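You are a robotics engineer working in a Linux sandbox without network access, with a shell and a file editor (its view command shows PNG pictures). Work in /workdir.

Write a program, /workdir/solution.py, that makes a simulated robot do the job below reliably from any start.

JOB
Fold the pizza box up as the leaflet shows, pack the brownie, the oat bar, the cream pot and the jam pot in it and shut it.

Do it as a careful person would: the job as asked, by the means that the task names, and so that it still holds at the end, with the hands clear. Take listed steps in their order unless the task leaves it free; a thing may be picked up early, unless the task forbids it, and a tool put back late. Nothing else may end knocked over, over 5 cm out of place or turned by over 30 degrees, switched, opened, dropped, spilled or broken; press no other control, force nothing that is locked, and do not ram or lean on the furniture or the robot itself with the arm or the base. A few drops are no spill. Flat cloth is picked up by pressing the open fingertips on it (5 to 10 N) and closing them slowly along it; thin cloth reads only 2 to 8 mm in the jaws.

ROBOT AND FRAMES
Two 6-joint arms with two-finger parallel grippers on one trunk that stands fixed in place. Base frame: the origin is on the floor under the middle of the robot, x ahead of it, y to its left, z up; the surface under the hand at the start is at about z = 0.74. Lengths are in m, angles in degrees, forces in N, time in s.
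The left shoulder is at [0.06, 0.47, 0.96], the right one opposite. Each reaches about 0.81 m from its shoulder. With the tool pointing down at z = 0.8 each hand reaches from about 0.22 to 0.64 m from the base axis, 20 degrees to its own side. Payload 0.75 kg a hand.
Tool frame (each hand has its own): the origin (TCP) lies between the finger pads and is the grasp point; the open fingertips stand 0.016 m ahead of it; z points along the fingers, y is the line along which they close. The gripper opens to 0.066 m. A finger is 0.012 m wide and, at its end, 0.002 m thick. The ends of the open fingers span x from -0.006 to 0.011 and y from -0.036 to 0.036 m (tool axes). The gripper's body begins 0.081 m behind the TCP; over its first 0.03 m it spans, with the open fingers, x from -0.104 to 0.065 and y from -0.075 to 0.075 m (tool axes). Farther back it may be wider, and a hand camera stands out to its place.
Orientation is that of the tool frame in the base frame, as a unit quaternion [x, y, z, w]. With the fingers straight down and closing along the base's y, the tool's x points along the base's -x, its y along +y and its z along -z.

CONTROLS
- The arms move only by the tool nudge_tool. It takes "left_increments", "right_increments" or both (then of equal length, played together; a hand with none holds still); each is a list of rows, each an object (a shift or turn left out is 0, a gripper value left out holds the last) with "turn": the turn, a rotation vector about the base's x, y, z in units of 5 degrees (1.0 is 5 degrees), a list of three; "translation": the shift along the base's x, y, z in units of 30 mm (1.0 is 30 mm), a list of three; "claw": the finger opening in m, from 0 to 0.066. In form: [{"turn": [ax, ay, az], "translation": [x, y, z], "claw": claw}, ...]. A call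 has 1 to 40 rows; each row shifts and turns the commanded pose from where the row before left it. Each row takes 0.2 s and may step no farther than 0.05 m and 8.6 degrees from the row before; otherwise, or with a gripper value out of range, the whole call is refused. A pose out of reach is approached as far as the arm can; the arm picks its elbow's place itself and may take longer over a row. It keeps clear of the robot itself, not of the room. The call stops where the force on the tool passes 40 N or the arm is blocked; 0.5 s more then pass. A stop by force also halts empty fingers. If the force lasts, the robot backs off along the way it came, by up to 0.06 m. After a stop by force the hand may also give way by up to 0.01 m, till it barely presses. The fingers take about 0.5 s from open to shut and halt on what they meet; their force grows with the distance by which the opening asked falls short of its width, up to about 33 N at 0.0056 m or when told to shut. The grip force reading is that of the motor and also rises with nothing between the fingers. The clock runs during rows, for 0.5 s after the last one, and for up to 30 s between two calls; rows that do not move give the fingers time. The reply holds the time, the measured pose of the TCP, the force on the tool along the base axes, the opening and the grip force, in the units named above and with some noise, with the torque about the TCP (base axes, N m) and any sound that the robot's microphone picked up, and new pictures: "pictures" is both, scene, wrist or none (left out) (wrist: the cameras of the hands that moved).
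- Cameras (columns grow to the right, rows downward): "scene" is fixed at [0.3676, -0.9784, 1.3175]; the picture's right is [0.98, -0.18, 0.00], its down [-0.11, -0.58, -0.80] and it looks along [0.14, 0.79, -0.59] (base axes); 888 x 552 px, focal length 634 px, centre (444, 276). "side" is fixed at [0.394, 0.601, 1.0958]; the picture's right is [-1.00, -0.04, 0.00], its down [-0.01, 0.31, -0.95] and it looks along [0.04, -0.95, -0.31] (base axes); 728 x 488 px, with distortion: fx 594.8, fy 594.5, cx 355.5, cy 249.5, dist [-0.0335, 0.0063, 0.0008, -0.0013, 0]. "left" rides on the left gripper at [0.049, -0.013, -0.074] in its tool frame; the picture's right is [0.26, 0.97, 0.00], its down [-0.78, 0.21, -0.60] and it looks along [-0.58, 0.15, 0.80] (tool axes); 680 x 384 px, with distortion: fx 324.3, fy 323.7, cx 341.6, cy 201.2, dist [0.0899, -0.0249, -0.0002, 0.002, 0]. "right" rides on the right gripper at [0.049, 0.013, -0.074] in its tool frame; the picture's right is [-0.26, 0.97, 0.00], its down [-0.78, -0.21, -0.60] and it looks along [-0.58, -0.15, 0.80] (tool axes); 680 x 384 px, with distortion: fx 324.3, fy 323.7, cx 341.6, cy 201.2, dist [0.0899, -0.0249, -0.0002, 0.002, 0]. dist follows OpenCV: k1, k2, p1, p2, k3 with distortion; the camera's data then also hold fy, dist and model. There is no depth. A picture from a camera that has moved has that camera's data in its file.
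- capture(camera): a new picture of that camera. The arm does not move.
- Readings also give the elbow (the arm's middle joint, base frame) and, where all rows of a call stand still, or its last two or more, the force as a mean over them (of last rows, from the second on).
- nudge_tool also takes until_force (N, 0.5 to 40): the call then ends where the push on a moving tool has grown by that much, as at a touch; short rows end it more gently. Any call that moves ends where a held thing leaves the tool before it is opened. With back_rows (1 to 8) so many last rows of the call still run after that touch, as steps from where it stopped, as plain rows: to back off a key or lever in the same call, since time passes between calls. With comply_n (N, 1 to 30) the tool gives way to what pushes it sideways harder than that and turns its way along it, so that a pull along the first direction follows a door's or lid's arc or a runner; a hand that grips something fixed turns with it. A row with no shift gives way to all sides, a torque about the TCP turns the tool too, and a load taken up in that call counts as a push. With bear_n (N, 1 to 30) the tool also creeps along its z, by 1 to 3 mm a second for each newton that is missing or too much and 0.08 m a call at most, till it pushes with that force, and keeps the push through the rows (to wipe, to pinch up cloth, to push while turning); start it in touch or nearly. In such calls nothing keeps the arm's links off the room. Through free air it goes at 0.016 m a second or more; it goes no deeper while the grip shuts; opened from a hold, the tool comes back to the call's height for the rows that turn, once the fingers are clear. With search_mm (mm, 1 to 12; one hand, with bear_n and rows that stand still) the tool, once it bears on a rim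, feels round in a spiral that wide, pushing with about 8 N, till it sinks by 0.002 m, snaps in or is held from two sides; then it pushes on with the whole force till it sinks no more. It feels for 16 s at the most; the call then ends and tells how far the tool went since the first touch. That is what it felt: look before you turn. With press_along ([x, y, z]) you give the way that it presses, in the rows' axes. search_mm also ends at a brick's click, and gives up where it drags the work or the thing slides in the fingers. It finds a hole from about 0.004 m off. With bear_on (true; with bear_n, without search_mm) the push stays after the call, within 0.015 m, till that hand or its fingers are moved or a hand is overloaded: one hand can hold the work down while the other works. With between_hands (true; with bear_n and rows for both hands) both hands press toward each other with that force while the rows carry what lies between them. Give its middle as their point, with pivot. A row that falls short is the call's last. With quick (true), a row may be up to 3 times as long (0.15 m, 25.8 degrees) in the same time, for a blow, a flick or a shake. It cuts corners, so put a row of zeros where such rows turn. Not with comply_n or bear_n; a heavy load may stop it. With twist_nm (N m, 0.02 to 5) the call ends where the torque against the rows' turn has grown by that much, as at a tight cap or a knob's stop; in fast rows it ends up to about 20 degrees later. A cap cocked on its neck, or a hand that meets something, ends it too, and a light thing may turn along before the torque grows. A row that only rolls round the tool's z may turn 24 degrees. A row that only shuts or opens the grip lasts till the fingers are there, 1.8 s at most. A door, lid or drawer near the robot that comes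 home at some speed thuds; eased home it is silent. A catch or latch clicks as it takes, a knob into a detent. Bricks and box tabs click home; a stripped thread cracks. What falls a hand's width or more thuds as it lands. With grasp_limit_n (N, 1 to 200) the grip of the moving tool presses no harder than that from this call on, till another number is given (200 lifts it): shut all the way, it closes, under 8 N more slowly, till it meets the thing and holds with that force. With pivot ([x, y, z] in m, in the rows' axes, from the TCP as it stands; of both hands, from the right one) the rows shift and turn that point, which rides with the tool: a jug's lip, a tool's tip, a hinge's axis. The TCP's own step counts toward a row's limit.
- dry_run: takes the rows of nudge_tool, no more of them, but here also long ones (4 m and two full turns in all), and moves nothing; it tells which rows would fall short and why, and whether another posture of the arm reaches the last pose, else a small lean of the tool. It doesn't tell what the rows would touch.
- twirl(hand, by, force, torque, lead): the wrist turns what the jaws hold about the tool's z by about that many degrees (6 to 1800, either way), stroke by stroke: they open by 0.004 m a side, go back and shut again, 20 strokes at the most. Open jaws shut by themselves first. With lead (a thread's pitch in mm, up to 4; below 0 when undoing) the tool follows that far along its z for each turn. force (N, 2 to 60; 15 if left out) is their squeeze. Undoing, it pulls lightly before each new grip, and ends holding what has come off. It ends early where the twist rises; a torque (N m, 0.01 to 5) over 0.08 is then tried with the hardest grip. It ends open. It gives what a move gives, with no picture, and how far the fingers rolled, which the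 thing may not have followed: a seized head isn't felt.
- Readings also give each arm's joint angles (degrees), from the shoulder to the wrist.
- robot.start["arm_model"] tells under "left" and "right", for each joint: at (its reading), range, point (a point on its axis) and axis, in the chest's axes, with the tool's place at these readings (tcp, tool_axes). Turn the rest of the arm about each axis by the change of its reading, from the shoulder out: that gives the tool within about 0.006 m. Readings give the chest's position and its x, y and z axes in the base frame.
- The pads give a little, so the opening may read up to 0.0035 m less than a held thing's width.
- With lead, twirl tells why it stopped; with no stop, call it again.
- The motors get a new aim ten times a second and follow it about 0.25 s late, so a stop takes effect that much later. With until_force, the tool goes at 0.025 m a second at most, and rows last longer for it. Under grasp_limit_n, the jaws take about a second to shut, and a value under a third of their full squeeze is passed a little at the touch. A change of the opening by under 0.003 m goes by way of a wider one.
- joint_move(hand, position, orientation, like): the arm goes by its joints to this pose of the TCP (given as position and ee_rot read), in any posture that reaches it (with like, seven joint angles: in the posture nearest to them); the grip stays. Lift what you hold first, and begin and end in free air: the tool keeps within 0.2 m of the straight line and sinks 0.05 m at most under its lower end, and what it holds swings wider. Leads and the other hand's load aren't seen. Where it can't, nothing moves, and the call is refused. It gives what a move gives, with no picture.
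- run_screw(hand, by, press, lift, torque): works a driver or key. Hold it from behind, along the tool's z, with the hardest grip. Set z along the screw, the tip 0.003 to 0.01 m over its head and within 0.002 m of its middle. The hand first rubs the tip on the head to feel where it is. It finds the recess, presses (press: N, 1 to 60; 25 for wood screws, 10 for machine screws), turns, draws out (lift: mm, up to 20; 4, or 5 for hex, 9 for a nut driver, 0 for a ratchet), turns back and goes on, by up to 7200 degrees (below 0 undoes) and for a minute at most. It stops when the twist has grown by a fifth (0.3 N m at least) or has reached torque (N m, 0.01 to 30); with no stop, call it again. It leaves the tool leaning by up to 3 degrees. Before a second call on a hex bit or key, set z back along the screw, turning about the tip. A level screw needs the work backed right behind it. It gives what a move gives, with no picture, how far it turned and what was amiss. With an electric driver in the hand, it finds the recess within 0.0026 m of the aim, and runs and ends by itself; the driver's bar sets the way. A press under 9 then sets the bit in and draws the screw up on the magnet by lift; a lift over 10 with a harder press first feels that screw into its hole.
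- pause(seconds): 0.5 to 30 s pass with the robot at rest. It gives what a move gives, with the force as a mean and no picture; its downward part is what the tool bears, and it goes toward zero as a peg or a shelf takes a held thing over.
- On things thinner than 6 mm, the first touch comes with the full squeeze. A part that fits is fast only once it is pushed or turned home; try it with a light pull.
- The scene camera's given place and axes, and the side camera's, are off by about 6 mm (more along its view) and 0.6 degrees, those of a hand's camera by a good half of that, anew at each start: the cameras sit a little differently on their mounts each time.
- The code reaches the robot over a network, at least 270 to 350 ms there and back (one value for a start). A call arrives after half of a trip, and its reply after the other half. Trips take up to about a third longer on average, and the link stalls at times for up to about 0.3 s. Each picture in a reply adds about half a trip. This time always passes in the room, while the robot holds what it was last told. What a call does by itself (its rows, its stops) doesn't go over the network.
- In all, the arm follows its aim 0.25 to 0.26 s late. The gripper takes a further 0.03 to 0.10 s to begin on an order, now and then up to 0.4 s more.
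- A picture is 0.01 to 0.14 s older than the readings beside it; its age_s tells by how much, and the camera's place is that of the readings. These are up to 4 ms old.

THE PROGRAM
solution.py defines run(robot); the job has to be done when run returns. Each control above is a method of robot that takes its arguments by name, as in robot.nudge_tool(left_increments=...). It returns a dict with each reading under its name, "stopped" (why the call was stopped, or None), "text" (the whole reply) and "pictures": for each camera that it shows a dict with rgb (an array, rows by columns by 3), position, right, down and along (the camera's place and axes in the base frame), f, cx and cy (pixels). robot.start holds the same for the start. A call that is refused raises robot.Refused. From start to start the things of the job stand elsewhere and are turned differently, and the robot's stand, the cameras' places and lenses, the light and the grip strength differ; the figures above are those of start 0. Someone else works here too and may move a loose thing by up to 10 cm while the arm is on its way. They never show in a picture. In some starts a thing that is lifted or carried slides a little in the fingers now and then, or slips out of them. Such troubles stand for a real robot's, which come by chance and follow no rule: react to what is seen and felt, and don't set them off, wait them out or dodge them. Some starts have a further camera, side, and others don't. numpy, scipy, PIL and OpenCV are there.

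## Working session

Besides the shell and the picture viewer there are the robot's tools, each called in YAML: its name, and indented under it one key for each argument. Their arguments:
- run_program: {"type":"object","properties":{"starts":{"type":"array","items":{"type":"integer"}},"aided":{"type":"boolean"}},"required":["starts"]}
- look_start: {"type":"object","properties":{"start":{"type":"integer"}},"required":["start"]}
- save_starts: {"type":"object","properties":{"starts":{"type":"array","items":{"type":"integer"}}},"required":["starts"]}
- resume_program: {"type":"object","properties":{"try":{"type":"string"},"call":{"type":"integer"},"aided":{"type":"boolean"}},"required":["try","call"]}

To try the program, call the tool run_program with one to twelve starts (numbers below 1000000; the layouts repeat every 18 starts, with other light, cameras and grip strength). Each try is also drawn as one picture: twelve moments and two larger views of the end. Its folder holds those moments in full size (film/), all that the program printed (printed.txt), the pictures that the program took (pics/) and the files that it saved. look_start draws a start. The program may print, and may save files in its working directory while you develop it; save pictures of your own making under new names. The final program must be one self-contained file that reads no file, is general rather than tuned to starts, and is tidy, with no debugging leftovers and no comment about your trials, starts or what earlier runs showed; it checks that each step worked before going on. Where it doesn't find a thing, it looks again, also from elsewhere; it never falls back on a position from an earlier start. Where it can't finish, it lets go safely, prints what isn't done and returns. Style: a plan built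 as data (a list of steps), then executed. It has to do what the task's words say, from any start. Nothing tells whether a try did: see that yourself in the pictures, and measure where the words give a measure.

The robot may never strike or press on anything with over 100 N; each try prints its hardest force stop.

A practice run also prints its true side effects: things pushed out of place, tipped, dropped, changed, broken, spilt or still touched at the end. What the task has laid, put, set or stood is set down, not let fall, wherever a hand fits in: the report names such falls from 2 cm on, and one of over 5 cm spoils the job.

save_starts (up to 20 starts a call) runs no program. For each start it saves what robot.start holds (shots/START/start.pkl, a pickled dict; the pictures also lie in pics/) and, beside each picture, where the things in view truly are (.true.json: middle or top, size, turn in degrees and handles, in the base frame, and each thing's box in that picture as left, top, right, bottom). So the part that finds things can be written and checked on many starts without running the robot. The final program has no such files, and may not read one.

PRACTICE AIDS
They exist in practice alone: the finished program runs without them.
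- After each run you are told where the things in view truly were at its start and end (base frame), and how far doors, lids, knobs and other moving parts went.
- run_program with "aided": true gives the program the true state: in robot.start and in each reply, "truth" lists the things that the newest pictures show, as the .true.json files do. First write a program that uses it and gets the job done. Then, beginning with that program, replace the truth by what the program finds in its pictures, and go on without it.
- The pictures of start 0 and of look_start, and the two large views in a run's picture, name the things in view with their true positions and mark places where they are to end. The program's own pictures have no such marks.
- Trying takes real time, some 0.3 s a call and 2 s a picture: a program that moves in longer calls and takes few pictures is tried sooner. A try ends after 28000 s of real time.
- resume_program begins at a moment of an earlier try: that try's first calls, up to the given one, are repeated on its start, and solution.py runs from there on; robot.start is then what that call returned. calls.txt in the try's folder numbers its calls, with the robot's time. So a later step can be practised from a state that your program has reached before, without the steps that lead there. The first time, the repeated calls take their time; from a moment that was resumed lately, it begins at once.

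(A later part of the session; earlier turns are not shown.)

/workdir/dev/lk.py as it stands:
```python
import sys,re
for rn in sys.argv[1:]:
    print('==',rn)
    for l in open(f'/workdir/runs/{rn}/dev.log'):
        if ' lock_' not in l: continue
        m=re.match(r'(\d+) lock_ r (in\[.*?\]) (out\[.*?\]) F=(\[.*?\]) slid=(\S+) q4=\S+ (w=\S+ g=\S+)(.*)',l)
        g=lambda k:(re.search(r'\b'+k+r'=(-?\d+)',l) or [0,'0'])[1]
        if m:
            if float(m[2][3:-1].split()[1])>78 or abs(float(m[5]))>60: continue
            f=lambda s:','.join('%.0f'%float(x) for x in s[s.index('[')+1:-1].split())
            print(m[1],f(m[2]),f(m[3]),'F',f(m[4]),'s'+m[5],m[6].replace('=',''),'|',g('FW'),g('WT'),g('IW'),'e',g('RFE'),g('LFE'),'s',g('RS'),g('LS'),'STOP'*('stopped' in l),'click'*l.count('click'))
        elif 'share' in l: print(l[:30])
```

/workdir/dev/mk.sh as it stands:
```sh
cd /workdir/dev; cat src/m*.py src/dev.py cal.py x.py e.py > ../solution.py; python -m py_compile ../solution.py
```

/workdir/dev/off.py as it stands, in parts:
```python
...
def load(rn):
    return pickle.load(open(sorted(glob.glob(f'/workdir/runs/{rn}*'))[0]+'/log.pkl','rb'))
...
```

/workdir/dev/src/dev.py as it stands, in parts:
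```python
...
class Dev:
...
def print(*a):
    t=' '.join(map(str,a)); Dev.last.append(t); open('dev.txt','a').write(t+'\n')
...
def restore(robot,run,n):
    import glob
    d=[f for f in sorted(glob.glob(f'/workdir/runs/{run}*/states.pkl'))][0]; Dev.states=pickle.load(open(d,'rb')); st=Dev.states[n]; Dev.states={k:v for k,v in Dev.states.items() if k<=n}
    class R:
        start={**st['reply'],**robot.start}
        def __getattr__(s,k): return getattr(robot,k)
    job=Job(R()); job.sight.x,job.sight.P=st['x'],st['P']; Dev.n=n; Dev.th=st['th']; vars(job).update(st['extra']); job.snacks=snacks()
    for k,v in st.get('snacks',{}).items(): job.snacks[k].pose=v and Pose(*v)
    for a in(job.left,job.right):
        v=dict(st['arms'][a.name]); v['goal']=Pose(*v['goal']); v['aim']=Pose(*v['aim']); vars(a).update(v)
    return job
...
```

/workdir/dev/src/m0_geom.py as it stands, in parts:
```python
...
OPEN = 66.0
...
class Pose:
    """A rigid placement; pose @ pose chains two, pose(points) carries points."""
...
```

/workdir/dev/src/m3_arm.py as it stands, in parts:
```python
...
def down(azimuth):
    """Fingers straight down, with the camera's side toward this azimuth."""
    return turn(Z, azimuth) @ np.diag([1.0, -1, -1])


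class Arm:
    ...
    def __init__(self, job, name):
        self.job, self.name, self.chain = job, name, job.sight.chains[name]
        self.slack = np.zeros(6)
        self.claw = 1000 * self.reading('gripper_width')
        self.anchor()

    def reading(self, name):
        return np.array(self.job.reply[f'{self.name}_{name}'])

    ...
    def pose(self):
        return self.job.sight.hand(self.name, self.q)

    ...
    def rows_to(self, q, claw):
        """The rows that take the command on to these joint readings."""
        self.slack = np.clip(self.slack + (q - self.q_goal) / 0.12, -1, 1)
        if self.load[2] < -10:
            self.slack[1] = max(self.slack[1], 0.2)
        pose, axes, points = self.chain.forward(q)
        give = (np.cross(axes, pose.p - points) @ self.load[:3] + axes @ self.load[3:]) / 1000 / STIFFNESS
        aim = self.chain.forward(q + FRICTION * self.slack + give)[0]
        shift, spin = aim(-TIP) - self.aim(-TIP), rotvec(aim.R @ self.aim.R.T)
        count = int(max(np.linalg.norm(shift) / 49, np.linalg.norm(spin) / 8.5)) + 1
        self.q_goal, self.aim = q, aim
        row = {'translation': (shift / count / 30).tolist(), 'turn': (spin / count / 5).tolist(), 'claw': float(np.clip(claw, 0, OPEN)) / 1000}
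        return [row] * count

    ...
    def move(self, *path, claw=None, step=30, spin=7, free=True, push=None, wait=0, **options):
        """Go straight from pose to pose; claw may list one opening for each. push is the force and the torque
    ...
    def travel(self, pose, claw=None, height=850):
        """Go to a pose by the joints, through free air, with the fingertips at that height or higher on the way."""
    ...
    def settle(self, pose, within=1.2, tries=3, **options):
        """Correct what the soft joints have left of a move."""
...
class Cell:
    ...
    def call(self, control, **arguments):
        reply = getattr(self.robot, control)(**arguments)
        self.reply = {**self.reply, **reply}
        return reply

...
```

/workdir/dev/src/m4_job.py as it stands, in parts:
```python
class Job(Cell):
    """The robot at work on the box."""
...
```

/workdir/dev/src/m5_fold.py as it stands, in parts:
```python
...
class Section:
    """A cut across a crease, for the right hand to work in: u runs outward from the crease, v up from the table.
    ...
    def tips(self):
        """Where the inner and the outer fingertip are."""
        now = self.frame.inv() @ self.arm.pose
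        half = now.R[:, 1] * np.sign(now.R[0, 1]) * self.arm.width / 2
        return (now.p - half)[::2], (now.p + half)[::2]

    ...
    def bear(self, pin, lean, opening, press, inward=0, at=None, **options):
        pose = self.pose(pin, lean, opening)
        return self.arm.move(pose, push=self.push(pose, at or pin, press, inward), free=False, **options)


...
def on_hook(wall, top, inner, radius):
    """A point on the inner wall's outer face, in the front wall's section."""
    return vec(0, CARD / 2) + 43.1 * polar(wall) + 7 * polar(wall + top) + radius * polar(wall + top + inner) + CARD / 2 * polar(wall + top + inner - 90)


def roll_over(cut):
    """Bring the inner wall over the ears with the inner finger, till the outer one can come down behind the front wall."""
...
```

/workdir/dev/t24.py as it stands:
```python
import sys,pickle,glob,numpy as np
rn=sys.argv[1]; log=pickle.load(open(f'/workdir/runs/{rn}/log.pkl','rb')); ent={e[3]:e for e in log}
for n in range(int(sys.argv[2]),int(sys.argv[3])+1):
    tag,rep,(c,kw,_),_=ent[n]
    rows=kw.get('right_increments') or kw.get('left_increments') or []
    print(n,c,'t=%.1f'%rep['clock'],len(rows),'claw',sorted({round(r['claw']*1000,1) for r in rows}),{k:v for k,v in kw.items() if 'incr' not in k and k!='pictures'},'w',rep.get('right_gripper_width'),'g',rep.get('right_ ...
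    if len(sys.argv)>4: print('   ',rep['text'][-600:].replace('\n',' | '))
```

```bash
cd /workdir/dev; cat > t25.py <<'E'
import sys,pickle,glob,numpy as np
for d in sorted(glob.glob('/workdir/runs/08*')):
    log=pickle.load(open(d+'/log.pkl','rb')); last={}
    for tag,rep,c,n in log[:-1]:
        for h in('right','left'):
            rows=c[1].get(h+'_increments')
            if rows:
                w=1000*rep[h+'_gripper_width']; cmd=rows[-1]['claw']*1000
                if h in last and w>max(cmd,last[h])+3 and rep[h+'_finger_force']<3: print(d[-11:],n,tag,h,'was %.1f cmd %.1f w %.1f'%(last[h],cmd,w),rep['stopped'])
                elif rep['stopped'] and not tag.startswith('lock'): print('     ',d[-11:],n,tag,h,'cmd %.1f w %.1f'%(cmd,w),rep['stopped'][:70])
                last[h]=w
E
python t25.py
```

```text
      /080_start0 41 fold RS right cmd 16.2 w 18.9 stopped in row 10 (right hand): the held thing left the tool; the comm
      /080_start0 85 fold LS right cmd 45.0 w 44.8 stopped in row 7 (right hand): the held thing left the tool; the comma
      /080_start0 237 fold_ LBE right cmd 10.4 w 7.0 stopped in row 17 (right hand): the held thing left the tool; the comm
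      /080_start0 291 fold WT right cmd 60.5 w 48.5 stopped in row 1 (right hand): the held thing left the tool; the comma
      080_start10 44 fold RS right cmd 63.3 w 16.2 stopped in row 1 (right hand): the held thing left the tool; the comma
      080_start10 230 fold_ LBE right cmd 9.5 w 12.2 stopped in row 18 (right hand): the held thing left the tool; the comm
      080_start11 100 fold LS right cmd 45.2 w 58.7 stopped in row 6 (right hand): the force on the tool passed its limit 
      080_start11 254 fold_ LBE right cmd 8.6 w 12.1 stopped in row 17 (right hand): the held thing left the tool; the comm
080_start11 444 lock_ right was 16.3 cmd 11.0 w 25.3 stopped in row 3 (right hand): the held thing left the tool; the commanded pose is now the measured one
      080_start11 560 fold LF right cmd 40.2 w 39.2 stopped in row 3 (right hand): the held thing left the tool; the comma
      080_start12 59 fold RS right cmd 66.0 w 36.5 stopped in row 5 (right hand): the force on the tool passed its limit 
      080_start12 91 fold LS right cmd 45.5 w 44.8 stopped in row 7 (right hand): the held thing left the tool; the comma
      080_start12 248 fold_ LBE right cmd 8.3 w 8.4 stopped in row 17 (right hand): the held thing left the tool; the comm
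      080_start12 303 fold WT right cmd 60.0 w 48.5 stopped in row 1 (right hand): the held thing left the tool; the comma
      080_start12 361 fold FW right cmd 39.6 w 41.3 stopped in row 5 (right hand): the held thing left the tool; the comma
      080_start12 465 fold RW right cmd 41.3 w 60.6 stopped in row 2 (right hand): the force on the tool passed its limit 
      080_start12 467 fold RW right cmd 64.6 w 61.2 stopped in row 2 (right hand): the force on the tool passed its limit 
      080_start13 30 fold RS right cmd 63.8 w 58.9 stopped in row 5 (right hand): the force on the tool passed its limit 
      080_start13 86 fold LS right cmd 45.8 w 46.2 stopped in row 7 (right hand): the held thing left the tool; the comma
      080_start13 228 fold_ LBE right cmd 9.1 w 8.4 stopped in row 17 (right hand): the held thing left the tool; the comm
      080_start13 307 fold WT right cmd 48.5 w 47.8 stopped in row 1 (right hand): the held thing left the tool; the comma
      080_start16 231 fold_ LBE right cmd 9.0 w 12.3 stopped in row 17 (right hand): the held thing left the tool; the comm
      080_start16 356 fold FW right cmd 39.9 w 39.2 stopped in row 4 (right hand): the force on the tool passed its limit 
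      080_start17 31 fold RS right cmd 63.1 w 56.6 stopped in row 5 (right hand): the force on the tool passed its limit 
      080_start17 104 fold LS right cmd 41.3 w 45.6 stopped in row 4 (right hand): the force on the tool passed its limit 
      /080_start2 255 fold_ LBE right cmd 9.2 w 9.7 stopped in row 18 (right hand): the held thing left the tool; the comm
      /080_start2 467 fold RW right cmd 17.9 w 19.9 stopped in row 13 (right hand): the held thing left the tool; the comm
      /080_start5 103 fold LS right cmd 46.5 w 45.9 stopped in row 7 (right hand): the held thing left the tool; the comma
      /080_start5 252 fold_ LBE right cmd 8.8 w 8.4 stopped in row 17 (right hand): the held thing left the tool; the comm
/080_start5 440 lock_ right was 28.0 cmd 31.0 w 34.2 None
/080_start5 441 lock_ right was 34.2 cmd 24.0 w 39.2 stopped in row 2 (right hand): the held thing left the tool; the commanded pose is now the measured one
      /080_start7 31 fold RS right cmd 63.2 w 60.2 stopped in row 5 (right hand): the force on the tool passed its limit 
      /080_start8 23 fold RS right cmd 58.2 w 59.3 stopped in row 2 (right hand): the force on the tool passed its limit 
      /080_start8 42 fold RS right cmd 15.5 w 16.3 stopped in row 10 (right hand): the held thing left the tool; the comm
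      /080_start8 231 fold_ LBE right cmd 9.3 w 10.1 stopped in row 18 (right hand): the held thing left the tool; the comm
      /080_start8 477 fold RW right cmd 11.6 w 41.5 stopped in row 6 (right hand): the force on the tool passed its limit 
```

```bash
cd /workdir/dev; python - <<'E'
import pickle
for s in (8,2,5):
    st=pickle.load(open(f'/workdir/runs/080_start{s}/states.pkl','rb')); print(s,[k for k in st if 340<k<480])
E
python lk.py 080_start2 | awk 'NR==1||NR>7' | head -36 | cut -c1-100; grep -n "fold WT\|fold FW" ../runs/080_start2/dev.log | cut -c1-200; ls ../runs/080_start8; head -3 ../runs/080_start8/calls.txt
```

```text
8 [348, 351, 358, 361, 368, 371, 403, 406, 431, 434, 444, 447, 468]
2 [344, 359, 372, 375, 382, 385, 392, 395, 423, 426, 433, 436, 457, 471]
5 [343, 357, 371, 374, 384, 387, 400, 403, 410, 413, 420, 423, 455, 458]
== 080_start2
388 -2,27 1,27 F 8,4,0 s7 w2.2 g32 | 51 12 58 e 84 88 s 87 92  
389 -14,28 15,28 F -8,-4,2 s6 w29.9 g0 | 51 12 58 e 84 83 s 86 85  
398 4,68 54,97 F 1,-1,4 s-4 w57.7 g0 | 53 13 70 e 84 83 s 86 85  
399 -11,59 40,86 F 4,-4,-1 s-4 w57.7 g0 | 64 16 81 e 86 85 s 86 84  
400 -18,60 37,78 F -4,6,2 s-6 w57.7 g0 | 69 16 78 e 86 86 s 86 84  
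401 -28,52 29,57 F -6,7,3 s-6 w57.8 g0 | 77 17 84 e 88 87 s 85 84  
402 -36,45 22,37 F -6,7,3 s-6 w57.8 g0 | 85 18 88 e 89 89 s 85 83  
403 -37,42 20,30 F -7,6,3 s-6 w57.8 g0 | 86 19 92 e 89 89 s 85 83  
404 -45,34 -3,25 F 8,-6,-3 s-24 w42.9 g0 | 58 11 59 e 85 84 s 85 84  
405 -40,35 1,28 F 8,-6,-3 s-26 w42.0 g1 | 54 11 59 e 84 83 s 85 84  
406 -39,30 -0,26 F 8,-6,-3 s-28 w39.0 g0 | 54 11 59 e 84 83 s 85 84  
407 -35,24 -0,22 F 6,-6,-2 s-30 w35.0 g0 | 53 11 59 e 84 82 s 85 84  
408 -30,18 -0,18 F 5,-5,-3 s-31 w30.0 g0 | 53 11 59 e 84 82 s 85 84  
409 -28,10 3,11 F -5,4,2 s-31 w30.9 g0 | 53 11 59 e 84 82 s 85 84  
410 -24,4 -1,3 F -4,4,5 s-25 w22.6 g2 | 55 11 59 e 84 82 s 85 82  
411 -18,4 0,3 F -7,5,2 s-19 w18.6 g0 | 59 10 53 e 84 82 s 84 81  
412 -14,4 -1,3 F -7,5,3 s-14 w13.0 g3 | 67 9 44 e 85 84 s 83 80  
413 -10,4 -1,3 F -5,5,3 s-10 w9.2 g5 | 71 6 35 e 86 85 s 82 80  
414 -12,7 -1,6 F 8,-6,0 s-12 w11.3 g1 | 72 9 39 e 86 85 s 82 80  
415 -6,8 -0,8 F -5,5,1 s-7 w6.4 g3 | 78 5 28 e 87 87 s 82 80  
416 -9,2 -2,2 F 2,-1,0 s-8 w7.5 g2 | 77 7 30 e 87 86 s 82 80 STOP 
417 -10,2 -3,2 F 9,-9,8 s-9 w6.2 g2 | 79 5 28 e 88 87 s 82 80  
418 -11,4 -4,4 F -3,1,-3 s-10 w6.2 g3 | 78 5 28 e 87 87 s 82 80  
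419 -17,5 3,4 F -1,1,1 s-18 w20.3 g1 | 60 9 43 e 83 82 s 82 80  
  share 421 lock_ 0.00 FW=53 I
30:  see 314 fold WT  WT=22/10 IW=2/13 box=[ 393. -263.  171.] e=[-6.2  2.1] t=650
31:  see 328 fold WT  WT=64/12 IW=2/58 box=[ 389. -268.  171.] e=[-6.5  2.3] t=685
32:MARK 328 fold WT t=685
33:  see 331 fold FW  WT=64/12 IW=2/58 box=[ 389. -268.  171.] e=[-7.   2.1] t=689
34:  see 344 fold FW  FW=22/23 WT=64/12 IW=2/59 RS=87/84 LS=79/78 box=[ 386. -276.  171.] e=[-6.3  2.4] t=712
35:  see 359 fold FW  FW=46/48 WT=64/12 IW=2/58 RS=90/81 LS=78/77 box=[ 382. -289.  171.] e=[-6.3  2.2] t=741
36:  see 372 fold FW  FW=52/53 WT=64/12 IW=2/58 RS=78/80 LS=78/76 box=[ 379. -290.  171.] e=[-6.7  3.4] t=764
37:MARK 372 fold FW t=764
calls.txt
dev.log
film
film.png
log.pkl
pics
printed.txt
solution.py
states.pkl
1 3.6 s nudge_tool
2 6.1 s nudge_tool
3 6.5 s capture
```

```bash
cd /workdir/dev; cp -r src old/src_080; python - <<'E'
import re
p='src/m3_arm.py'; s=open(p).read()
s=s.replace("""        self.claw = 1000 * self.reading('gripper_width')
""","""        self.claw = self.claw_sent = self.width
""")
s=s.replace('''        """The rows that take the command on to these joint readings."""''','''        """The rows that take the command on to these joint readings. Small changes of the opening are held back, since the jaws would open wide for them."""''')
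s=s.replace("""        row = {'translation': (shift / count / 30).tolist(), 'turn': (spin / count / 5).tolist(), 'claw': float(np.clip(claw, 0, OPEN)) / 1000}
""","""        row, claw = {'translation': (shift / count / 30).tolist(), 'turn': (spin / count / 5).tolist()}, float(np.clip(claw, 0, OPEN))
        if abs(claw - self.claw_sent) > 3.05:
            row['claw'], self.claw_sent = claw / 1000, claw
""")
s=s.replace("""                self.slack = np.zeros(6)
                break""","""                self.slack, self.claw_sent = np.zeros(6), self.width
                break""")
open(p,'w').write(s)
p='src/dev.py'; s=open(p).read()
s=s.replace("v=dict(st['arms'][a.name]);","v=dict(st['arms'][a.name]); v['claw_sent']=v['claw'];")
open(p,'w').write(s)
E
grep -n "claw_sent" src/*.py | cut -c1-150; python t24.py 080_start0 28 45
```

```text
src/dev.py:83:        v=dict(st['arms'][a.name]); v['claw_sent']=v['claw']; v['goal']=Pose(*v['goal']); v['aim']=Pose(*v['aim']); vars(a).update(v)
src/m3_arm.py:18:        self.claw = self.claw_sent = self.width
src/m3_arm.py:85:        if abs(claw - self.claw_sent) > 3.05:
src/m3_arm.py:86:            row['claw'], self.claw_sent = claw / 1000, claw
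src/m3_arm.py:93:                self.slack, self.claw_sent = np.zeros(6), self.width
28 nudge_tool t=58.9 7 claw [45.6, 48.9] {'grasp_limit_n': 4} w 0.0511 g 3.9 None
29 pause t=61.6 0 claw [] {'seconds': 2} w 0.0511 g 3.7 None
30 nudge_tool t=64.0 5 claw [45.6, 57.1, 63.1] {'grasp_limit_n': 5} w 0.0618 g 0.1 None
31 nudge_tool t=66.8 10 claw [63.1, 66.0] {'grasp_limit_n': 200} w 0.0636 g 0.2 NoneTraceback (most recent call last):
  File "/workdir/dev/t24.py", line 6, in <module>
    print(n,c,'t=%.1f'%rep['clock'],len(rows),'claw',sorted({round(r['claw']*1000,1) for r in rows}),{k:v for k,v in kw.items() if 'incr' not in k and k!='pictures'},'w',rep.get('right_gripper_width'),'g',rep.get('right_finger_force'),rep['stopped'])
                       ~~~^^^^^^^^^
KeyError: 'clock'
```

```bash
cd /workdir/dev; sed -i 's/if abs(claw - self.claw_sent) > 3.05:/if abs(claw - self.claw_sent) > 3.05 or claw == OPEN:/' src/m3_arm.py
cat > x.py <<'E'


def roll_down(cut):
    """With the outer finger behind the front wall, lead the inner wall down, pinch the two together and press the tabs home."""
    arm = cut.arm

    def on(inner, radius, lean, opening):
        return cut.pose(on_hook(88, 96, inner, radius), lean, opening)

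    arm.move(on(6, 30, -12, 51), on(6, 29, -12, 44), on(6, 27, -12, 36), claw=[51, 44, 36], step=3, wait=1)
    for inner, radius, lean, opening in [(18, 27, -9, 36), (30, 27, -6, 32), (42, 28, -3, 28), (54, 30, 0, 24.5)]:
        for _ in range(3):
            if not arm.move(on(inner, radius, lean, opening), claw=opening, step=3, wait=1)['stopped'] and cut.tips()[0][1] < on_hook(88, 96, inner, radius)[1] + 2.5:
                break
    toggle(cut)
E
cat > e.py <<'E'


LEAN=10
def toggle(cut):
    arm=cut.arm
    w=25+38*max(0,np.tan(np.radians(LEAN))-0.087)
    for _ in range(2):
        if not arm.move(cut.pose((-24,5.5),LEAN,w),claw=w,step=3,spin=3,wait=1)['stopped']: break
    arm.settle(cut.pose((-24,5.5),LEAN,w),tries=1)
    for g in (8,11,14,17,20,200):
        arm.move(cut.pose((-24+(w-arm.width)+4,5.5),LEAN,arm.width-4),claw=0,free=False,wait=6,grasp_limit_n=g)
def main(robot):
    job=restore(robot,'080_start8',371); Dev.loud=3; tag('lock_')
    cut=Section(job,'front wall'); roll_over(cut); roll_down(cut)
E
sh mk.sh
```

```text
(no output)
```

resume_program:
  try: "080_start8"
  call: 371
  aided: true

```text
start 8: the program ran to its end; ended at 827 s after 26 calls; force stops 1, the hardest at 43 N; side effects: snack box front is still touched; snack box inner is still touched; picture: runs/081_start8/film.png
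truly, at the start (base frame, m): pizza box middle [0.384, -0.217, 0.741], turned -175.0 degrees; brownie middle [0.508, 0.075, 0.757], turned -169.0 degrees; pizza box inside top [0.384, -0.219, 0.743], turned -175.0 degrees; oat bar middle [0.415, 0.067, 0.755], turned -86.0 degrees; cream pot middle [0.495, 0.184, 0.755], turned -173.0 degrees; jam pot middle [0.405, 0.173, 0.755], turned -173.0 degrees; pizza box right front ear middle [0.267, -0.111, 0.741], turned to -0.0 degrees (shut 90.0, open 0.0); pizza box front wall middle [0.374, -0.104, 0.741], turned to -0.0 degrees (shut 90.0, open 0.0); pizza box right side middle [0.276, -0.226, 0.741], turned to 0.0 degrees (shut 90.0, open 0.0); pizza box wall top middle [0.372, -0.08, 0.741], turned to 0.0 degrees (shut 90.0, open 0.0); pizza box inner wall middle [0.37, -0.055, 0.741], turned to 0.0 degrees (shut 90.0, open 0.0); pizza box left front ear middle [0.482, -0.093, 0.741], turned to -0.0 degrees (shut 90.0, open 0.0); pizza box left side middle [0.491, -0.208, 0.741], turned to 0.0 degrees (shut 90.0, open 0.0); pizza box right back ear middle [0.285, -0.338, 0.741], turned to 0.0 degrees (shut 90.0, open 0.0); pizza box back wall middle [0.393, -0.33, 0.741], turned to -0.0 degrees (shut 90.0, open 0.0); pizza box left back ear middle [0.5, -0.321, 0.741], turned to 0.0 degrees (shut 90.0, open 0.0)
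truly, at the end (base frame, m): pizza box middle [0.385, -0.278, 0.741], turned 176.0 degrees; brownie middle [0.508, 0.075, 0.757], turned -169.0 degrees; pizza box inside top [0.384, -0.28, 0.743], turned 176.0 degrees; oat bar middle [0.415, 0.067, 0.755], turned -86.0 degrees; cream pot middle [0.495, 0.184, 0.755], turned -173.0 degrees; jam pot middle [0.405, 0.173, 0.755], turned -173.0 degrees; pizza box inner wall middle [0.39, -0.193, 0.765], turned to 103.9 degrees (shut 90.0, open 0.0); pizza box front wall middle [0.39, -0.187, 0.763], turned to 90.6 degrees (shut 90.0, open 0.0); pizza box wall top middle [0.39, -0.191, 0.785], turned to 76.5 degrees (shut 90.0, open 0.0); pizza box left front ear middle [0.45, -0.194, 0.764], turned to 90.0 degrees (shut 90.0, open 0.0); pizza box right front ear middle [0.33, -0.186, 0.763], turned to 90.0 degrees (shut 90.0, open 0.0); pizza box left side middle [0.471, -0.284, 0.763], turned to 88.8 degrees (shut 90.0, open 0.0); pizza box right side middle [0.298, -0.273, 0.763], turned to 89.0 degrees (shut 90.0, open 0.0); pizza box left back ear middle [0.441, -0.371, 0.763], turned to 86.8 degrees (shut 90.0, open 0.0); pizza box right back ear middle [0.317, -0.364, 0.763], turned to 86.6 degrees (shut 90.0, open 0.0); pizza box back wall middle [0.378, -0.391, 0.741], turned to 0.0 degrees (shut 90.0, open 0.0)
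truly, parts that move: pizza box right front ear turns from 90 (shut) to 0 (open) degrees: -0 at the start, -27.1 to 135.8 on the way, 90 at the end; pizza box front wall turns from 90 (shut) to 0 (open) degrees: -0 at the start, -0.2 to 93.3 on the way, 90.6 at the end; pizza box right side turns from 90 (shut) to 0 (open) degrees: 0 at the start, 0 to 145.8 on the way, 89 at the end; pizza box wall top turns from 90 (shut) to 0 (open) degrees: 0 at the start, 0 to 115 on the way, 76.5 at the end; pizza box inner wall turns from 90 (shut) to 0 (open) degrees: 0 at the start, -1.2 to 107.8 on the way, 103.9 at the end; pizza box left front ear turns from 90 (shut) to 0 (open) degrees: -0 at the start, -20.5 to 137.1 on the way, 90 at the end; pizza box left side turns from 90 (shut) to 0 (open) degrees: 0 at the start, 0 to 143.4 on the way, 88.8 at the end; pizza box right back ear turns from 90 (shut) to 0 (open) degrees: 0 at the start, -27.1 to 147.5 on the way, 86.6 at the end
396 lock_ r in[-13.7   7.3] out[ 4.3 10.4] F=[-8.  9. 21.] slid=6 q4=16,38 w=18.2 g=16   FW=91 IW=97 LBE=87 LFE=92 LS=89 RBE=87 RFE=92 RS=89 WT=72 box=[ 385. -276.  741.] 176.0 tilt=0
END FW=91 IW=108 LBE=87 LFE=91 LS=89 RBE=87 RFE=91 RS=89 WT=69 box=[ 385. -277.  741.] 176.0 tilt=0
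```

```bash
cd /workdir/dev; python lk.py 081_start8 | cut -c1-100
```

```text
== 081_start8
373 22,77 72,106 F -0,-1,3 s7 w58.1 g0 | 50 62 1 e 84 83 s 86 85  
374 7,65 57,94 F 0,-2,4 s7 w57.8 g0 | 48 83 2 e 83 83 s 86 85  
375 -13,58 39,82 F 4,-5,-3 s7 w57.8 g0 | 63 91 3 e 86 85 s 85 84  
376 -16,60 39,78 F -4,7,2 s6 w57.8 g0 | 65 87 3 e 86 85 s 85 84  
377 -28,54 30,60 F -5,6,3 s5 w57.8 g0 | 75 88 4 e 93 96 s 85 84  
378 -36,46 22,38 F -4,3,3 s5 w57.8 g0 | 84 92 6 e 101 105 s 89 89  
379 -38,42 19,30 F -5,3,5 s5 w58.1 g0 | 86 94 6 e 103 107 s 91 92  
380 -35,41 5,32 F 7,-7,4 s8 w40.3 g8 | 86 92 11 e 89 106 s 89 92  
381 -34,40 5,34 F 2,-2,12 s7 w39.8 g8 | 86 92 12 e 89 106 s 89 92  
382 -32,40 7,33 F -10,10,20 s9 w39.8 g8 | 86 91 15 e 89 104 s 89 92  
383 -32,38 8,32 F -5,5,24 s9 w39.6 g7 | 86 90 19 e 89 103 s 89 92  
384 -27,31 6,28 F 2,-0,11 s10 w33.6 g7 | 87 71 55 e 89 98 s 89 92  
385 -28,25 1,23 F -3,3,-0 s5 w29.0 g2 | 88 94 44 e 89 89 s 89 89 STOP 
386 -24,25 2,23 F 5,-5,-4 s6 w26.4 g3 | 88 96 44 e 90 90 s 90 90  
387 -26,25 1,24 F -4,4,1 s5 w27.4 g1 | 88 97 43 e 90 90 s 90 90 STOP 
388 -19,21 3,21 F 5,-4,4 s7 w21.8 g2 | 88 98 54 e 90 90 s 90 90  
389 -20,11 5,16 F 3,-1,9 s7 w25.7 g5 | 90 93 64 e 90 90 s 90 90  
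390 -20,10 6,15 F -3,7,20 s7 w26.2 g8 | 90 94 64 e 90 90 s 90 90  
391 -20,8 6,13 F -7,9,22 s8 w26.9 g8 | 90 94 64 e 90 90 s 90 90  
392 -20,8 6,13 F -5,6,23 s8 w26.6 g11 | 90 92 66 e 90 90 s 90 90  
393 -20,8 6,12 F -4,7,23 s8 w25.7 g13 | 91 89 70 e 90 90 s 89 89  
394 -19,8 6,12 F -6,8,22 s8 w25.2 g17 | 91 88 71 e 90 90 s 89 89  
395 -14,7 4,11 F -3,9,18 s6 w19.0 g17 | 91 73 96 e 92 92 s 89 89  
396 -14,7 4,10 F -8,9,21 s6 w18.2 g16 | 91 72 97 e 92 92 s 89 89  
```

```bash
cd /workdir/dev; cat > x.py <<'E'


def lead(cut, tip, lean, opening, press, step=3):
    """Bring the inner fingertip down to a place, pressing harder while it stays too high. Returns the force to go on with."""
    for _ in range(4):
        cut.bear(tip, lean, opening, press, claw=opening, step=step, wait=1)
        high = cut.tips()[0][1] - tip[1]
        press = np.clip(press + high, 0, 26)
        if high < 2.5:
            break
    return press


def roll_down(cut):
    """With the outer finger behind the front wall, lead the inner wall down, pinch the two together and press the tabs home."""
    arm, press = cut.arm, 3
    arm.move(*(cut.pose(on_hook(88, 96, 6, radius), -12, opening) for radius, opening in [(30, 51), (30, 45), (29, 38)]), claw=[51, 45, 38], step=3, wait=1)
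    for inner, radius, lean, opening in [(18, 29, -9, 38), (30, 29, -6, 34), (42, 29, -3, 29.5), (54, 30, 0, 25)]:
        press = lead(cut, on_hook(88, 96, inner, radius), lean, opening, press)
    toggle(cut)
E
cat > e.py <<'E'


LEAN=5
def toggle(cut):
    arm=cut.arm
    lead(cut,(-24,6),LEAN,25,6)
    for g in (8,11,14,17,20,200):
        cut.bear((-21+(25-arm.width),7),LEAN,arm.width-3,-2,claw=0,wait=6,grasp_limit_n=g)
def main(robot):
    job=restore(robot,'080_start8',371); Dev.loud=3; tag('lock_')
    cut=Section(job,'front wall'); roll_over(cut); roll_down(cut)
E
sh mk.sh
```

```text
(no output)
```

resume_program:
  try: "080_start8"
  call: 371
  aided: true

```text
start 8: the program ran to its end; ended at 820 s after 24 calls; force stops 0; side effects: snack box is still touched; snack box front is still touched; snack box inner is still touched; picture: runs/082_start8/film.png
truly, at the start (base frame, m): pizza box middle [0.384, -0.217, 0.741], turned -175.0 degrees; brownie middle [0.508, 0.075, 0.757], turned -169.0 degrees; pizza box inside top [0.384, -0.219, 0.743], turned -175.0 degrees; oat bar middle [0.415, 0.067, 0.755], turned -86.0 degrees; cream pot middle [0.495, 0.184, 0.755], turned -173.0 degrees; jam pot middle [0.405, 0.173, 0.755], turned -173.0 degrees; pizza box right front ear middle [0.267, -0.111, 0.741], turned to -0.0 degrees (shut 90.0, open 0.0); pizza box front wall middle [0.374, -0.104, 0.741], turned to -0.0 degrees (shut 90.0, open 0.0); pizza box right side middle [0.276, -0.226, 0.741], turned to 0.0 degrees (shut 90.0, open 0.0); pizza box wall top middle [0.372, -0.08, 0.741], turned to 0.0 degrees (shut 90.0, open 0.0); pizza box inner wall middle [0.37, -0.055, 0.741], turned to 0.0 degrees (shut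 90.0, open 0.0); pizza box left front ear middle [0.482, -0.093, 0.741], turned to -0.0 degrees (shut 90.0, open 0.0); pizza box left side middle [0.491, -0.208, 0.741], turned to 0.0 degrees (shut 90.0, open 0.0); pizza box right back ear middle [0.285, -0.338, 0.741], turned to 0.0 degrees (shut 90.0, open 0.0); pizza box back wall middle [0.393, -0.33, 0.741], turned to -0.0 degrees (shut 90.0, open 0.0); pizza box left back ear middle [0.5, -0.321, 0.741], turned to 0.0 degrees (shut 90.0, open 0.0)
truly, at the end (base frame, m): pizza box middle [0.381, -0.281, 0.742], turned 175.0 degrees; brownie middle [0.508, 0.075, 0.757], turned -169.0 degrees; pizza box inside top [0.381, -0.282, 0.744], turned 175.0 degrees; oat bar middle [0.415, 0.067, 0.755], turned -86.0 degrees; cream pot middle [0.495, 0.184, 0.755], turned -173.0 degrees; jam pot middle [0.405, 0.173, 0.755], turned -173.0 degrees; pizza box inner wall middle [0.387, -0.208, 0.772], turned to 68.4 degrees (shut 90.0, open 0.0); pizza box front wall middle [0.389, -0.188, 0.765], turned to 87.1 degrees (shut 90.0, open 0.0); pizza box wall top middle [0.388, -0.191, 0.787], turned to 73.1 degrees (shut 90.0, open 0.0); pizza box right front ear middle [0.329, -0.188, 0.765], turned to 89.3 degrees (shut 90.0, open 0.0); pizza box left side middle [0.469, -0.288, 0.764], turned to 87.3 degrees (shut 90.0, open 0.0); pizza box right side middle [0.295, -0.274, 0.764], turned to 88.3 degrees (shut 90.0, open 0.0); pizza box left back ear middle [0.437, -0.375, 0.765], turned to 87.1 degrees (shut 90.0, open 0.0); pizza box right back ear middle [0.312, -0.365, 0.764], turned to 86.8 degrees (shut 90.0, open 0.0); pizza box back wall middle [0.373, -0.394, 0.742], turned to 0.4 degrees (shut 90.0, open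 0.0); blue tea towel middle [0.3, 0.444, 0.767], its own corners [[0.359, 0.524, 0.75], [0.309, 0.477, 0.745], [0.218, 0.362, 0.746], [0.335, 0.455, 0.773]], 19% lying open
truly, parts that move: pizza box right front ear turns from 90 (shut) to 0 (open) degrees: -0 at the start, -0 to 100.5 on the way, 89.3 at the end; pizza box front wall turns from 90 (shut) to 0 (open) degrees: -0 at the start, -0 to 88.3 on the way, 87.1 at the end; pizza box right side turns from 90 (shut) to 0 (open) degrees: 0 at the start, 0 to 92 on the way, 88.3 at the end; pizza box wall top turns from 90 (shut) to 0 (open) degrees: 0 at the start, 0 to 97.8 on the way, 73.1 at the end; pizza box inner wall turns from 90 (shut) to 0 (open) degrees: 0 at the start, 0 to 68.4 on the way, 68.4 at the end; pizza box left front ear turns from 90 (shut) to 0 (open) degrees: -0 at the start, -0 to 103.8 on the way, 89.3 at the end; pizza box left side turns from 90 (shut) to 0 (open) degrees: 0 at the start, 0 to 91.5 on the way, 87.3 at the end; pizza box right back ear turns from 90 (shut) to 0 (open) degrees: 0 at the start, 0 to 87 on the way, 86.8 at the end
394 lock_ r in[-34.1   4.1] out[-1.8  6.8] F=[ 3. -4. -1.] slid=1 q4=10,42 w=32.4 g=21   FW=87 IW=68 LBE=87 LFE=89 LS=87 RBE=87 RFE=89 RS=88 WT=73 box=[ 382. -281.  742.] 175.0 tilt=0
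END FW=87 IW=68 LBE=87 LFE=89 LS=87 RBE=87 RFE=89 RS=88 WT=73 box=[ 382. -281.  742.] 175.0 tilt=0
```

```bash
cd /workdir/dev; python lk.py 082_start8 | tail -n +8 | cut -c1-100
```

```text
379 -37,43 20,30 F -5,4,6 s4 w58.3 g1 | 84 96 6 e 100 104 s 91 92  
380 -34,39 6,31 F 8,-7,3 s7 w40.1 g4 | 84 94 13 e 100 89 s 92 90  
381 -33,38 6,32 F 6,-2,12 s7 w39.6 g3 | 84 93 16 e 100 89 s 92 90  
382 -33,38 6,32 F 3,-1,11 s7 w39.6 g3 | 84 93 17 e 99 89 s 92 90  
383 -33,37 6,31 F 0,2,10 s7 w39.4 g3 | 84 93 18 e 98 89 s 92 90  
384 -33,36 5,31 F 3,0,16 s7 w39.1 g3 | 85 92 20 e 97 89 s 92 90  
385 -36,22 -2,18 F 4,-1,8 s2 w34.8 g3 | 88 97 36 e 90 90 s 90 90  
386 -36,13 -5,11 F 1,-1,0 s-1 w30.2 g1 | 88 98 49 e 90 90 s 90 90  
387 -34,10 3,9 F 5,-6,-3 s5 w36.5 g22 | 85 82 52 e 89 89 s 90 90  
388 -33,3 -1,5 F 5,-3,10 s3 w32.4 g22 | 87 76 65 e 89 89 s 89 88  
389 -34,3 -1,6 F 3,-3,0 s2 w32.9 g9 | 87 75 66 e 89 89 s 89 88  
390 -34,3 -1,6 F 5,-5,0 s2 w32.9 g10 | 87 75 66 e 89 89 s 89 88  
391 -34,4 -2,6 F 3,-4,0 s1 w32.6 g13 | 87 75 66 e 89 89 s 88 88  
392 -34,4 -2,7 F 1,-1,1 s1 w32.6 g14 | 87 75 66 e 89 89 s 88 88  
393 -34,4 -2,7 F 4,-4,-0 s1 w32.4 g21 | 87 73 68 e 89 89 s 88 88  
394 -34,4 -2,7 F 3,-4,-1 s1 w32.4 g21 | 87 73 68 e 89 89 s 88 87  
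```

```bash
cd /workdir/dev; cp e.py e_tog.py; cat > e.py <<'E'


def main(robot):
    job=Job(robot); s=1; out=[]
    for moving in (0,1):
      for d in (1,2,2.8,3.2,4,5,6,7,10,-2,-4):
        res=[]
        for rep in range(3):
            r=job.call('nudge_tool',right_increments=[{'claw':0.050}]); r=job.call('nudge_tool',right_increments=[{'claw':0.034}]); t0=r['clock']; w0=r['right_gripper_width']
            s=-s; r=job.call('nudge_tool',right_increments=[{'claw':0.034-d/1000,'translation':[0,0,0.1*s*moving]}]); t1=r['clock']; w1=r['right_gripper_width']
            r=job.call('nudge_tool',right_increments=[{'translation':[0,0,0.01]}])
            res.append('%.1f>%.1f>%.1f t%.1f'%(w0*1000,w1*1000,r['right_gripper_width']*1000,t1-t0))
        print(moving,34-d,' | '.join(res))
E
sh mk.sh
```

```text
(no output)
```

run_program:
  starts: [8]
  aided: true

```text
start 8: the program ran to its end; ended at 338 s after 265 calls; force stops 0; side effects: none; picture: runs/083_start8/film.png
truly, at the start (base frame, m): pizza box middle [0.384, -0.217, 0.741], turned -175.0 degrees; brownie middle [0.508, 0.075, 0.757], turned -169.0 degrees; pizza box inside top [0.384, -0.219, 0.743], turned -175.0 degrees; oat bar middle [0.415, 0.067, 0.755], turned -86.0 degrees; cream pot middle [0.495, 0.184, 0.755], turned -173.0 degrees; jam pot middle [0.405, 0.173, 0.755], turned -173.0 degrees; pizza box right front ear middle [0.267, -0.111, 0.741], turned to -0.0 degrees (shut 90.0, open 0.0); pizza box front wall middle [0.374, -0.104, 0.741], turned to -0.0 degrees (shut 90.0, open 0.0); pizza box right side middle [0.276, -0.226, 0.741], turned to 0.0 degrees (shut 90.0, open 0.0); pizza box wall top middle [0.372, -0.08, 0.741], turned to 0.0 degrees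 (shut 90.0, open 0.0); pizza box inner wall middle [0.37, -0.055, 0.741], turned to 0.0 degrees (shut 90.0, open 0.0); pizza box left front ear middle [0.482, -0.093, 0.741], turned to -0.0 degrees (shut 90.0, open 0.0); pizza box left side middle [0.491, -0.208, 0.741], turned to 0.0 degrees (shut 90.0, open 0.0); pizza box right back ear middle [0.285, -0.338, 0.741], turned to 0.0 degrees (shut 90.0, open 0.0); pizza box back wall middle [0.393, -0.33, 0.741], turned to -0.0 degrees (shut 90.0, open 0.0); pizza box left back ear middle [0.5, -0.321, 0.741], turned to 0.0 degrees (shut 90.0, open 0.0)
truly, at the end (base frame, m): pizza box middle [0.384, -0.217, 0.741], turned -175.0 degrees; brownie middle [0.508, 0.075, 0.757], turned -169.0 degrees; pizza box inside top [0.384, -0.219, 0.743], turned -175.0 degrees; oat bar middle [0.415, 0.067, 0.755], turned -86.0 degrees; cream pot middle [0.495, 0.184, 0.755], turned -173.0 degrees; jam pot middle [0.405, 0.173, 0.755], turned -173.0 degrees; pizza box right front ear middle [0.267, -0.111, 0.741], turned to -0.0 degrees (shut 90.0, open 0.0); pizza box front wall middle [0.374, -0.104, 0.741], turned to -0.0 degrees (shut 90.0, open 0.0); pizza box right side middle [0.276, -0.226, 0.741], turned to 0.0 degrees (shut 90.0, open 0.0); pizza box wall top middle [0.372, -0.08, 0.741], turned to 0.0 degrees (shut 90.0, open 0.0); pizza box inner wall middle [0.37, -0.055, 0.741], turned to 0.0 degrees (shut 90.0, open 0.0); pizza box left front ear middle [0.482, -0.093, 0.741], turned to -0.0 degrees (shut 90.0, open 0.0); pizza box left side middle [0.491, -0.208, 0.741], turned to 0.0 degrees (shut 90.0, open 0.0); pizza box right back ear middle [0.285, -0.338, 0.741], turned to 0.0 degrees (shut 90.0, open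 0.0); pizza box back wall middle [0.393, -0.33, 0.741], turned to -0.0 degrees (shut 90.0, open 0.0); snack tray middle [0.457, 0.124, 0.742], turned -173.0 degrees
truly, parts that move: pizza box right front ear turns from 90 (shut) to 0 (open) degrees: -0 at the start, -0 to -0 on the way, -0 at the end; pizza box front wall turns from 90 (shut) to 0 (open) degrees: -0 at the start, -0 to -0 on the way, -0 at the end; pizza box right side turns from 90 (shut) to 0 (open) degrees: 0 at the start, 0 to 0 on the way, 0 at the end; pizza box wall top turns from 90 (shut) to 0 (open) degrees: 0 at the start, 0 to 0 on the way, 0 at the end; pizza box inner wall turns from 90 (shut) to 0 (open) degrees: 0 at the start, 0 to 0 on the way, 0 at the end; pizza box left front ear turns from 90 (shut) to 0 (open) degrees: -0 at the start, -0 to -0 on the way, -0 at the end; pizza box left side turns from 90 (shut) to 0 (open) degrees: 0 at the start, 0 to 0 on the way, 0 at the end; pizza box right back ear turns from 90 (shut) to 0 (open) degrees: 0 at the start, 0 to 0 on the way, 0 at the end
1 38 34.3>38.4>38.4 t1.0 | 34.3>38.4>38.4 t1.1 | 34.3>38.4>38.4 t1.5
END  box=[ 384. -217.  741.] -175.0 tilt=0
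```

```bash
cd /workdir/dev; cat ../runs/083_start8/dev.log | cut -c1-120
```

```text
0 33 34.1>33.4>33.4 t1.5 | 34.3>33.4>33.4 t1.5 | 34.3>33.4>33.4 t1.6
0 32 34.3>32.4>32.4 t1.5 | 34.3>32.4>32.4 t1.2 | 34.3>32.4>32.4 t1.3
0 31.2 34.3>31.2>31.2 t1.6 | 34.3>31.2>31.2 t1.6 | 34.3>31.2>31.2 t1.7
0 30.8 34.3>31.2>31.2 t1.6 | 34.3>31.2>31.2 t1.1 | 34.3>31.2>31.2 t1.7
0 30 34.3>30.2>30.2 t1.0 | 34.3>30.2>30.2 t1.1 | 34.3>30.2>30.2 t1.2
0 29 34.3>29.3>29.3 t1.3 | 34.3>29.3>29.3 t1.1 | 34.3>29.3>29.3 t1.2
0 28 34.3>28.3>28.3 t1.1 | 34.3>28.3>28.3 t1.2 | 34.3>28.3>28.3 t1.2
0 27 34.3>27.4>27.4 t1.1 | 34.3>27.4>27.4 t1.1 | 34.3>27.4>27.4 t1.3
0 24 34.3>24.2>24.2 t1.4 | 34.3>24.2>24.2 t1.3 | 34.3>24.2>24.2 t1.1
0 36 34.3>36.2>36.2 t1.6 | 34.3>36.2>36.2 t1.6 | 34.3>36.2>36.2 t1.6
0 38 34.3>38.2>38.2 t1.7 | 34.3>38.2>38.2 t1.7 | 34.3>38.2>38.2 t1.5
1 33 34.3>33.1>33.1 t1.6 | 34.1>32.6>32.6 t1.6 | 33.6>33.6>33.6 t1.0
1 32 33.6>31.7>31.7 t1.7 | 33.6>31.7>31.7 t1.6 | 33.6>32.4>32.4 t1.6
1 31.2 34.3>31.2>31.2 t1.6 | 34.3>31.2>31.2 t1.6 | 34.3>31.2>31.2 t1.6
1 30.8 34.3>31.2>31.2 t1.5 | 34.3>31.2>31.2 t1.7 | 34.3>31.2>31.2 t1.5
1 30 34.3>30.2>30.2 t1.6 | 34.3>30.2>30.2 t1.7 | 34.3>30.2>30.2 t1.5
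1 29 34.3>29.3>29.3 t1.7 | 34.3>29.3>29.3 t1.1 | 34.3>29.3>29.3 t1.5
1 28 34.3>28.3>28.3 t1.5 | 34.3>28.3>28.3 t1.1 | 34.3>28.3>28.3 t1.7
1 27 34.3>27.4>27.4 t1.8 | 34.3>27.4>27.4 t1.5 | 34.3>27.4>27.4 t1.6
1 24 34.3>24.2>24.2 t1.7 | 34.3>24.2>24.2 t1.1 | 34.3>24.2>24.2 t1.7
1 36 34.3>36.2>36.2 t1.6 | 34.3>36.2>36.2 t1.6 | 34.3>36.2>36.2 t1.6
1 38 34.3>38.4>38.4 t1.0 | 34.3>38.4>38.4 t1.1 | 34.3>38.4>38.4 t1.5
END  box=[ 384. -217.  741.] -175.0 tilt=0
```

```bash
cd /workdir/dev; cat > e.py <<'E'


def main(robot):
    job=Job(robot); arm=job.right
    arm.travel(Pose([380,-300,790],down(180)))
    r=job.call('nudge_tool',right_increments=[{'translation':[0,0,-0.1]}]*30,until_force=14); z0=r['right_position'][2]; print(r['stopped'],z0)
    for d in (1.5,4,5.5,8):
        res=[]
        for k in (3,5,6,7,8,9):
            r=job.call('nudge_tool',right_increments=[{'claw':0.050,'translation':[0,0,0.5+(z0-r['right_position'][2])/0.03]}]); r=job.call('nudge_tool',right_increments=[{'claw':0.034}]); t0=r['clock']
            rows=[{'translation':[0,0,-0.1]} for _ in range(20)]; rows[k]['claw']=0.034-d/1000
            r=job.call('nudge_tool',right_increments=rows,until_force=12)
            res.append('k%d %s w%.1f'%(k,(r['stopped'] or '')[11:17],r['right_gripper_width']*1000))
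        print(34-d,' | '.join(res))
E
sh mk.sh
```

```text
(no output)
```

run_program:
  starts: [8]
  aided: true

```text
start 8: the program ran to its end; ended at 143 s after 75 calls; force stops 0; side effects: snack box is still touched; picture: runs/084_start8/film.png
truly, at the start (base frame, m): pizza box middle [0.384, -0.217, 0.741], turned -175.0 degrees; brownie middle [0.508, 0.075, 0.757], turned -169.0 degrees; pizza box inside top [0.384, -0.219, 0.743], turned -175.0 degrees; oat bar middle [0.415, 0.067, 0.755], turned -86.0 degrees; cream pot middle [0.495, 0.184, 0.755], turned -173.0 degrees; jam pot middle [0.405, 0.173, 0.755], turned -173.0 degrees; pizza box right front ear middle [0.267, -0.111, 0.741], turned to -0.0 degrees (shut 90.0, open 0.0); pizza box front wall middle [0.374, -0.104, 0.741], turned to -0.0 degrees (shut 90.0, open 0.0); pizza box right side middle [0.276, -0.226, 0.741], turned to 0.0 degrees (shut 90.0, open 0.0); pizza box wall top middle [0.372, -0.08, 0.741], turned to 0.0 degrees (shut 90.0, open 0.0); pizza box inner wall middle [0.37, -0.055, 0.741], turned to 0.0 degrees (shut 90.0, open 0.0); pizza box left front ear middle [0.482, -0.093, 0.741], turned to -0.0 degrees (shut 90.0, open 0.0); pizza box left side middle [0.491, -0.208, 0.741], turned to 0.0 degrees (shut 90.0, open 0.0); pizza box right back ear middle [0.285, -0.338, 0.741], turned to 0.0 degrees (shut 90.0, open 0.0); pizza box back wall middle [0.393, -0.33, 0.741], turned to -0.0 degrees (shut 90.0, open 0.0); pizza box left back ear middle [0.5, -0.321, 0.741], turned to 0.0 degrees (shut 90.0, open 0.0)
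truly, at the end (base frame, m): pizza box middle [0.384, -0.259, 0.741], turned -177.0 degrees; brownie middle [0.508, 0.075, 0.757], turned -169.0 degrees; pizza box inside top [0.384, -0.261, 0.743], turned -177.0 degrees; oat bar middle [0.415, 0.067, 0.755], turned -86.0 degrees; cream pot middle [0.495, 0.185, 0.755], turned -173.0 degrees; jam pot middle [0.406, 0.174, 0.755], turned -173.0 degrees; pizza box back wall middle [0.389, -0.372, 0.741], turned to 0.0 degrees (shut 90.0, open 0.0); pizza box left side middle [0.492, -0.254, 0.742], turned to 0.3 degrees (shut 90.0, open 0.0); pizza box left back ear middle [0.497, -0.367, 0.742], turned to 0.4 degrees (shut 90.0, open 0.0); pizza box right side middle [0.276, -0.264, 0.742], turned to 0.2 degrees (shut 90.0, open 0.0); pizza box front wall middle [0.379, -0.146, 0.742], turned to 0.3 degrees (shut 90.0, open 0.0); pizza box right back ear middle [0.281, -0.376, 0.742], turned to 0.3 degrees (shut 90.0, open 0.0); pizza box wall top middle [0.378, -0.121, 0.742], turned to -0.0 degrees (shut 90.0, open 0.0); pizza box left front ear middle [0.487, -0.139, 0.742], turned to 0.4 degrees (shut 90.0, open 0.0); pizza box inner wall middle [0.377, -0.097, 0.742], turned to -0.0 degrees (shut 90.0, open 0.0); pizza box right front ear middle [0.271, -0.149, 0.742], turned to 0.3 degrees (shut 90.0, open 0.0)
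truly, parts that move: pizza box right front ear turns from 90 (shut) to 0 (open) degrees: -0 at the start, -0 to 0.3 on the way, 0.3 at the end; pizza box front wall turns from 90 (shut) to 0 (open) degrees: -0 at the start, -0 to 0.3 on the way, 0.3 at the end; pizza box right side turns from 90 (shut) to 0 (open) degrees: 0 at the start, 0 to 0.2 on the way, 0.2 at the end; pizza box wall top turns from 90 (shut) to 0 (open) degrees: 0 at the start, 0 to 0 on the way, -0 at the end; pizza box inner wall turns from 90 (shut) to 0 (open) degrees: 0 at the start, 0 to 0 on the way, -0 at the end; pizza box left front ear turns from 90 (shut) to 0 (open) degrees: -0 at the start, -0 to 0.4 on the way, 0.4 at the end; pizza box left side turns from 90 (shut) to 0 (open) degrees: 0 at the start, 0 to 0.3 on the way, 0.3 at the end; pizza box right back ear turns from 90 (shut) to 0 (open) degrees: 0 at the start, 0 to 0.3 on the way, 0.3 at the end
26 k3 row 10 w26.2 | k5 row 10 w25.9 | k6 row 10 w25.7 | k7 row 10 w25.9 | k8 row 10 w26.4 | k9 row 10 w26.4
END  box=[ 384. -259.  741.] -177.0 tilt=0
```

```bash
cd /workdir/dev; cat ../runs/084_start8/dev.log | cut -c1-160
```

```text
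stopped in row 20 (right hand): the force on the tool changed by as much as was asked; the commanded pose now lies on the row's line, as far along as the tool g
32.5 k3 row 10 w31.9 | k5 row 10 w31.9 | k6 row 10 w32.2 | k7 row 10 w32.2 | k8 row 10 w32.9 | k9 row 10 w33.6
30 k3 row 10 w30.0 | k5 row 9  w29.8 | k6 row 10 w30.0 | k7 row 11 w30.0 | k8 row 9  w30.0 | k9 row 10 w30.7
28.5 k3 row 10 w28.6 | k5 row 10 w28.6 | k6 row 10 w28.6 | k7 row 10 w28.8 | k8 row 10 w28.6 | k9 row 10 w29.3
26 k3 row 10 w26.2 | k5 row 10 w25.9 | k6 row 10 w25.7 | k7 row 10 w25.9 | k8 row 10 w26.4 | k9 row 10 w26.4
END  box=[ 384. -259.  741.] -177.0 tilt=0
```

```bash
cd /workdir/dev; cat > x.py <<'E'


def roll_down(cut):
    """With the outer finger behind the front wall, lead the inner wall down, pinch the two together and press the tabs home."""
    arm, press = cut.arm, 5
    arm.move(*(cut.pose(on_hook(88, 96, 6, 30), -12, opening) for opening in (51, 44.5, 38)), claw=[51, 44.5, 38], step=3, wait=1)
    for height, lean, opening in [(34, -9, 37), (27, -5, 32), (19, 0, 26), (5, LEAN, 25)]:
        for _ in range(5):
            cut.bear((1 - opening, height), lean, opening, press, claw=0, grasp_limit_n=6, step=3, wait=1)
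            high = cut.tips()[0][1] - height
            press = np.clip(press + 0.7 * high, 0, 26)
            if high < 3:
                break
    toggle(cut)
E
cat > e.py <<'E'


LEAN=5
def toggle(cut):
    arm=cut.arm
    for g in (6,11,14,17,20,200):
        cut.bear((-21+(25-arm.width),6),LEAN,arm.width-3,-2,claw=0,wait=6,grasp_limit_n=g)
def main(robot):
    job=restore(robot,'080_start8',371); Dev.loud=3; tag('lock_')
    cut=Section(job,'front wall'); roll_over(cut); roll_down(cut)
E
sh mk.sh
```

```text
(no output)
```

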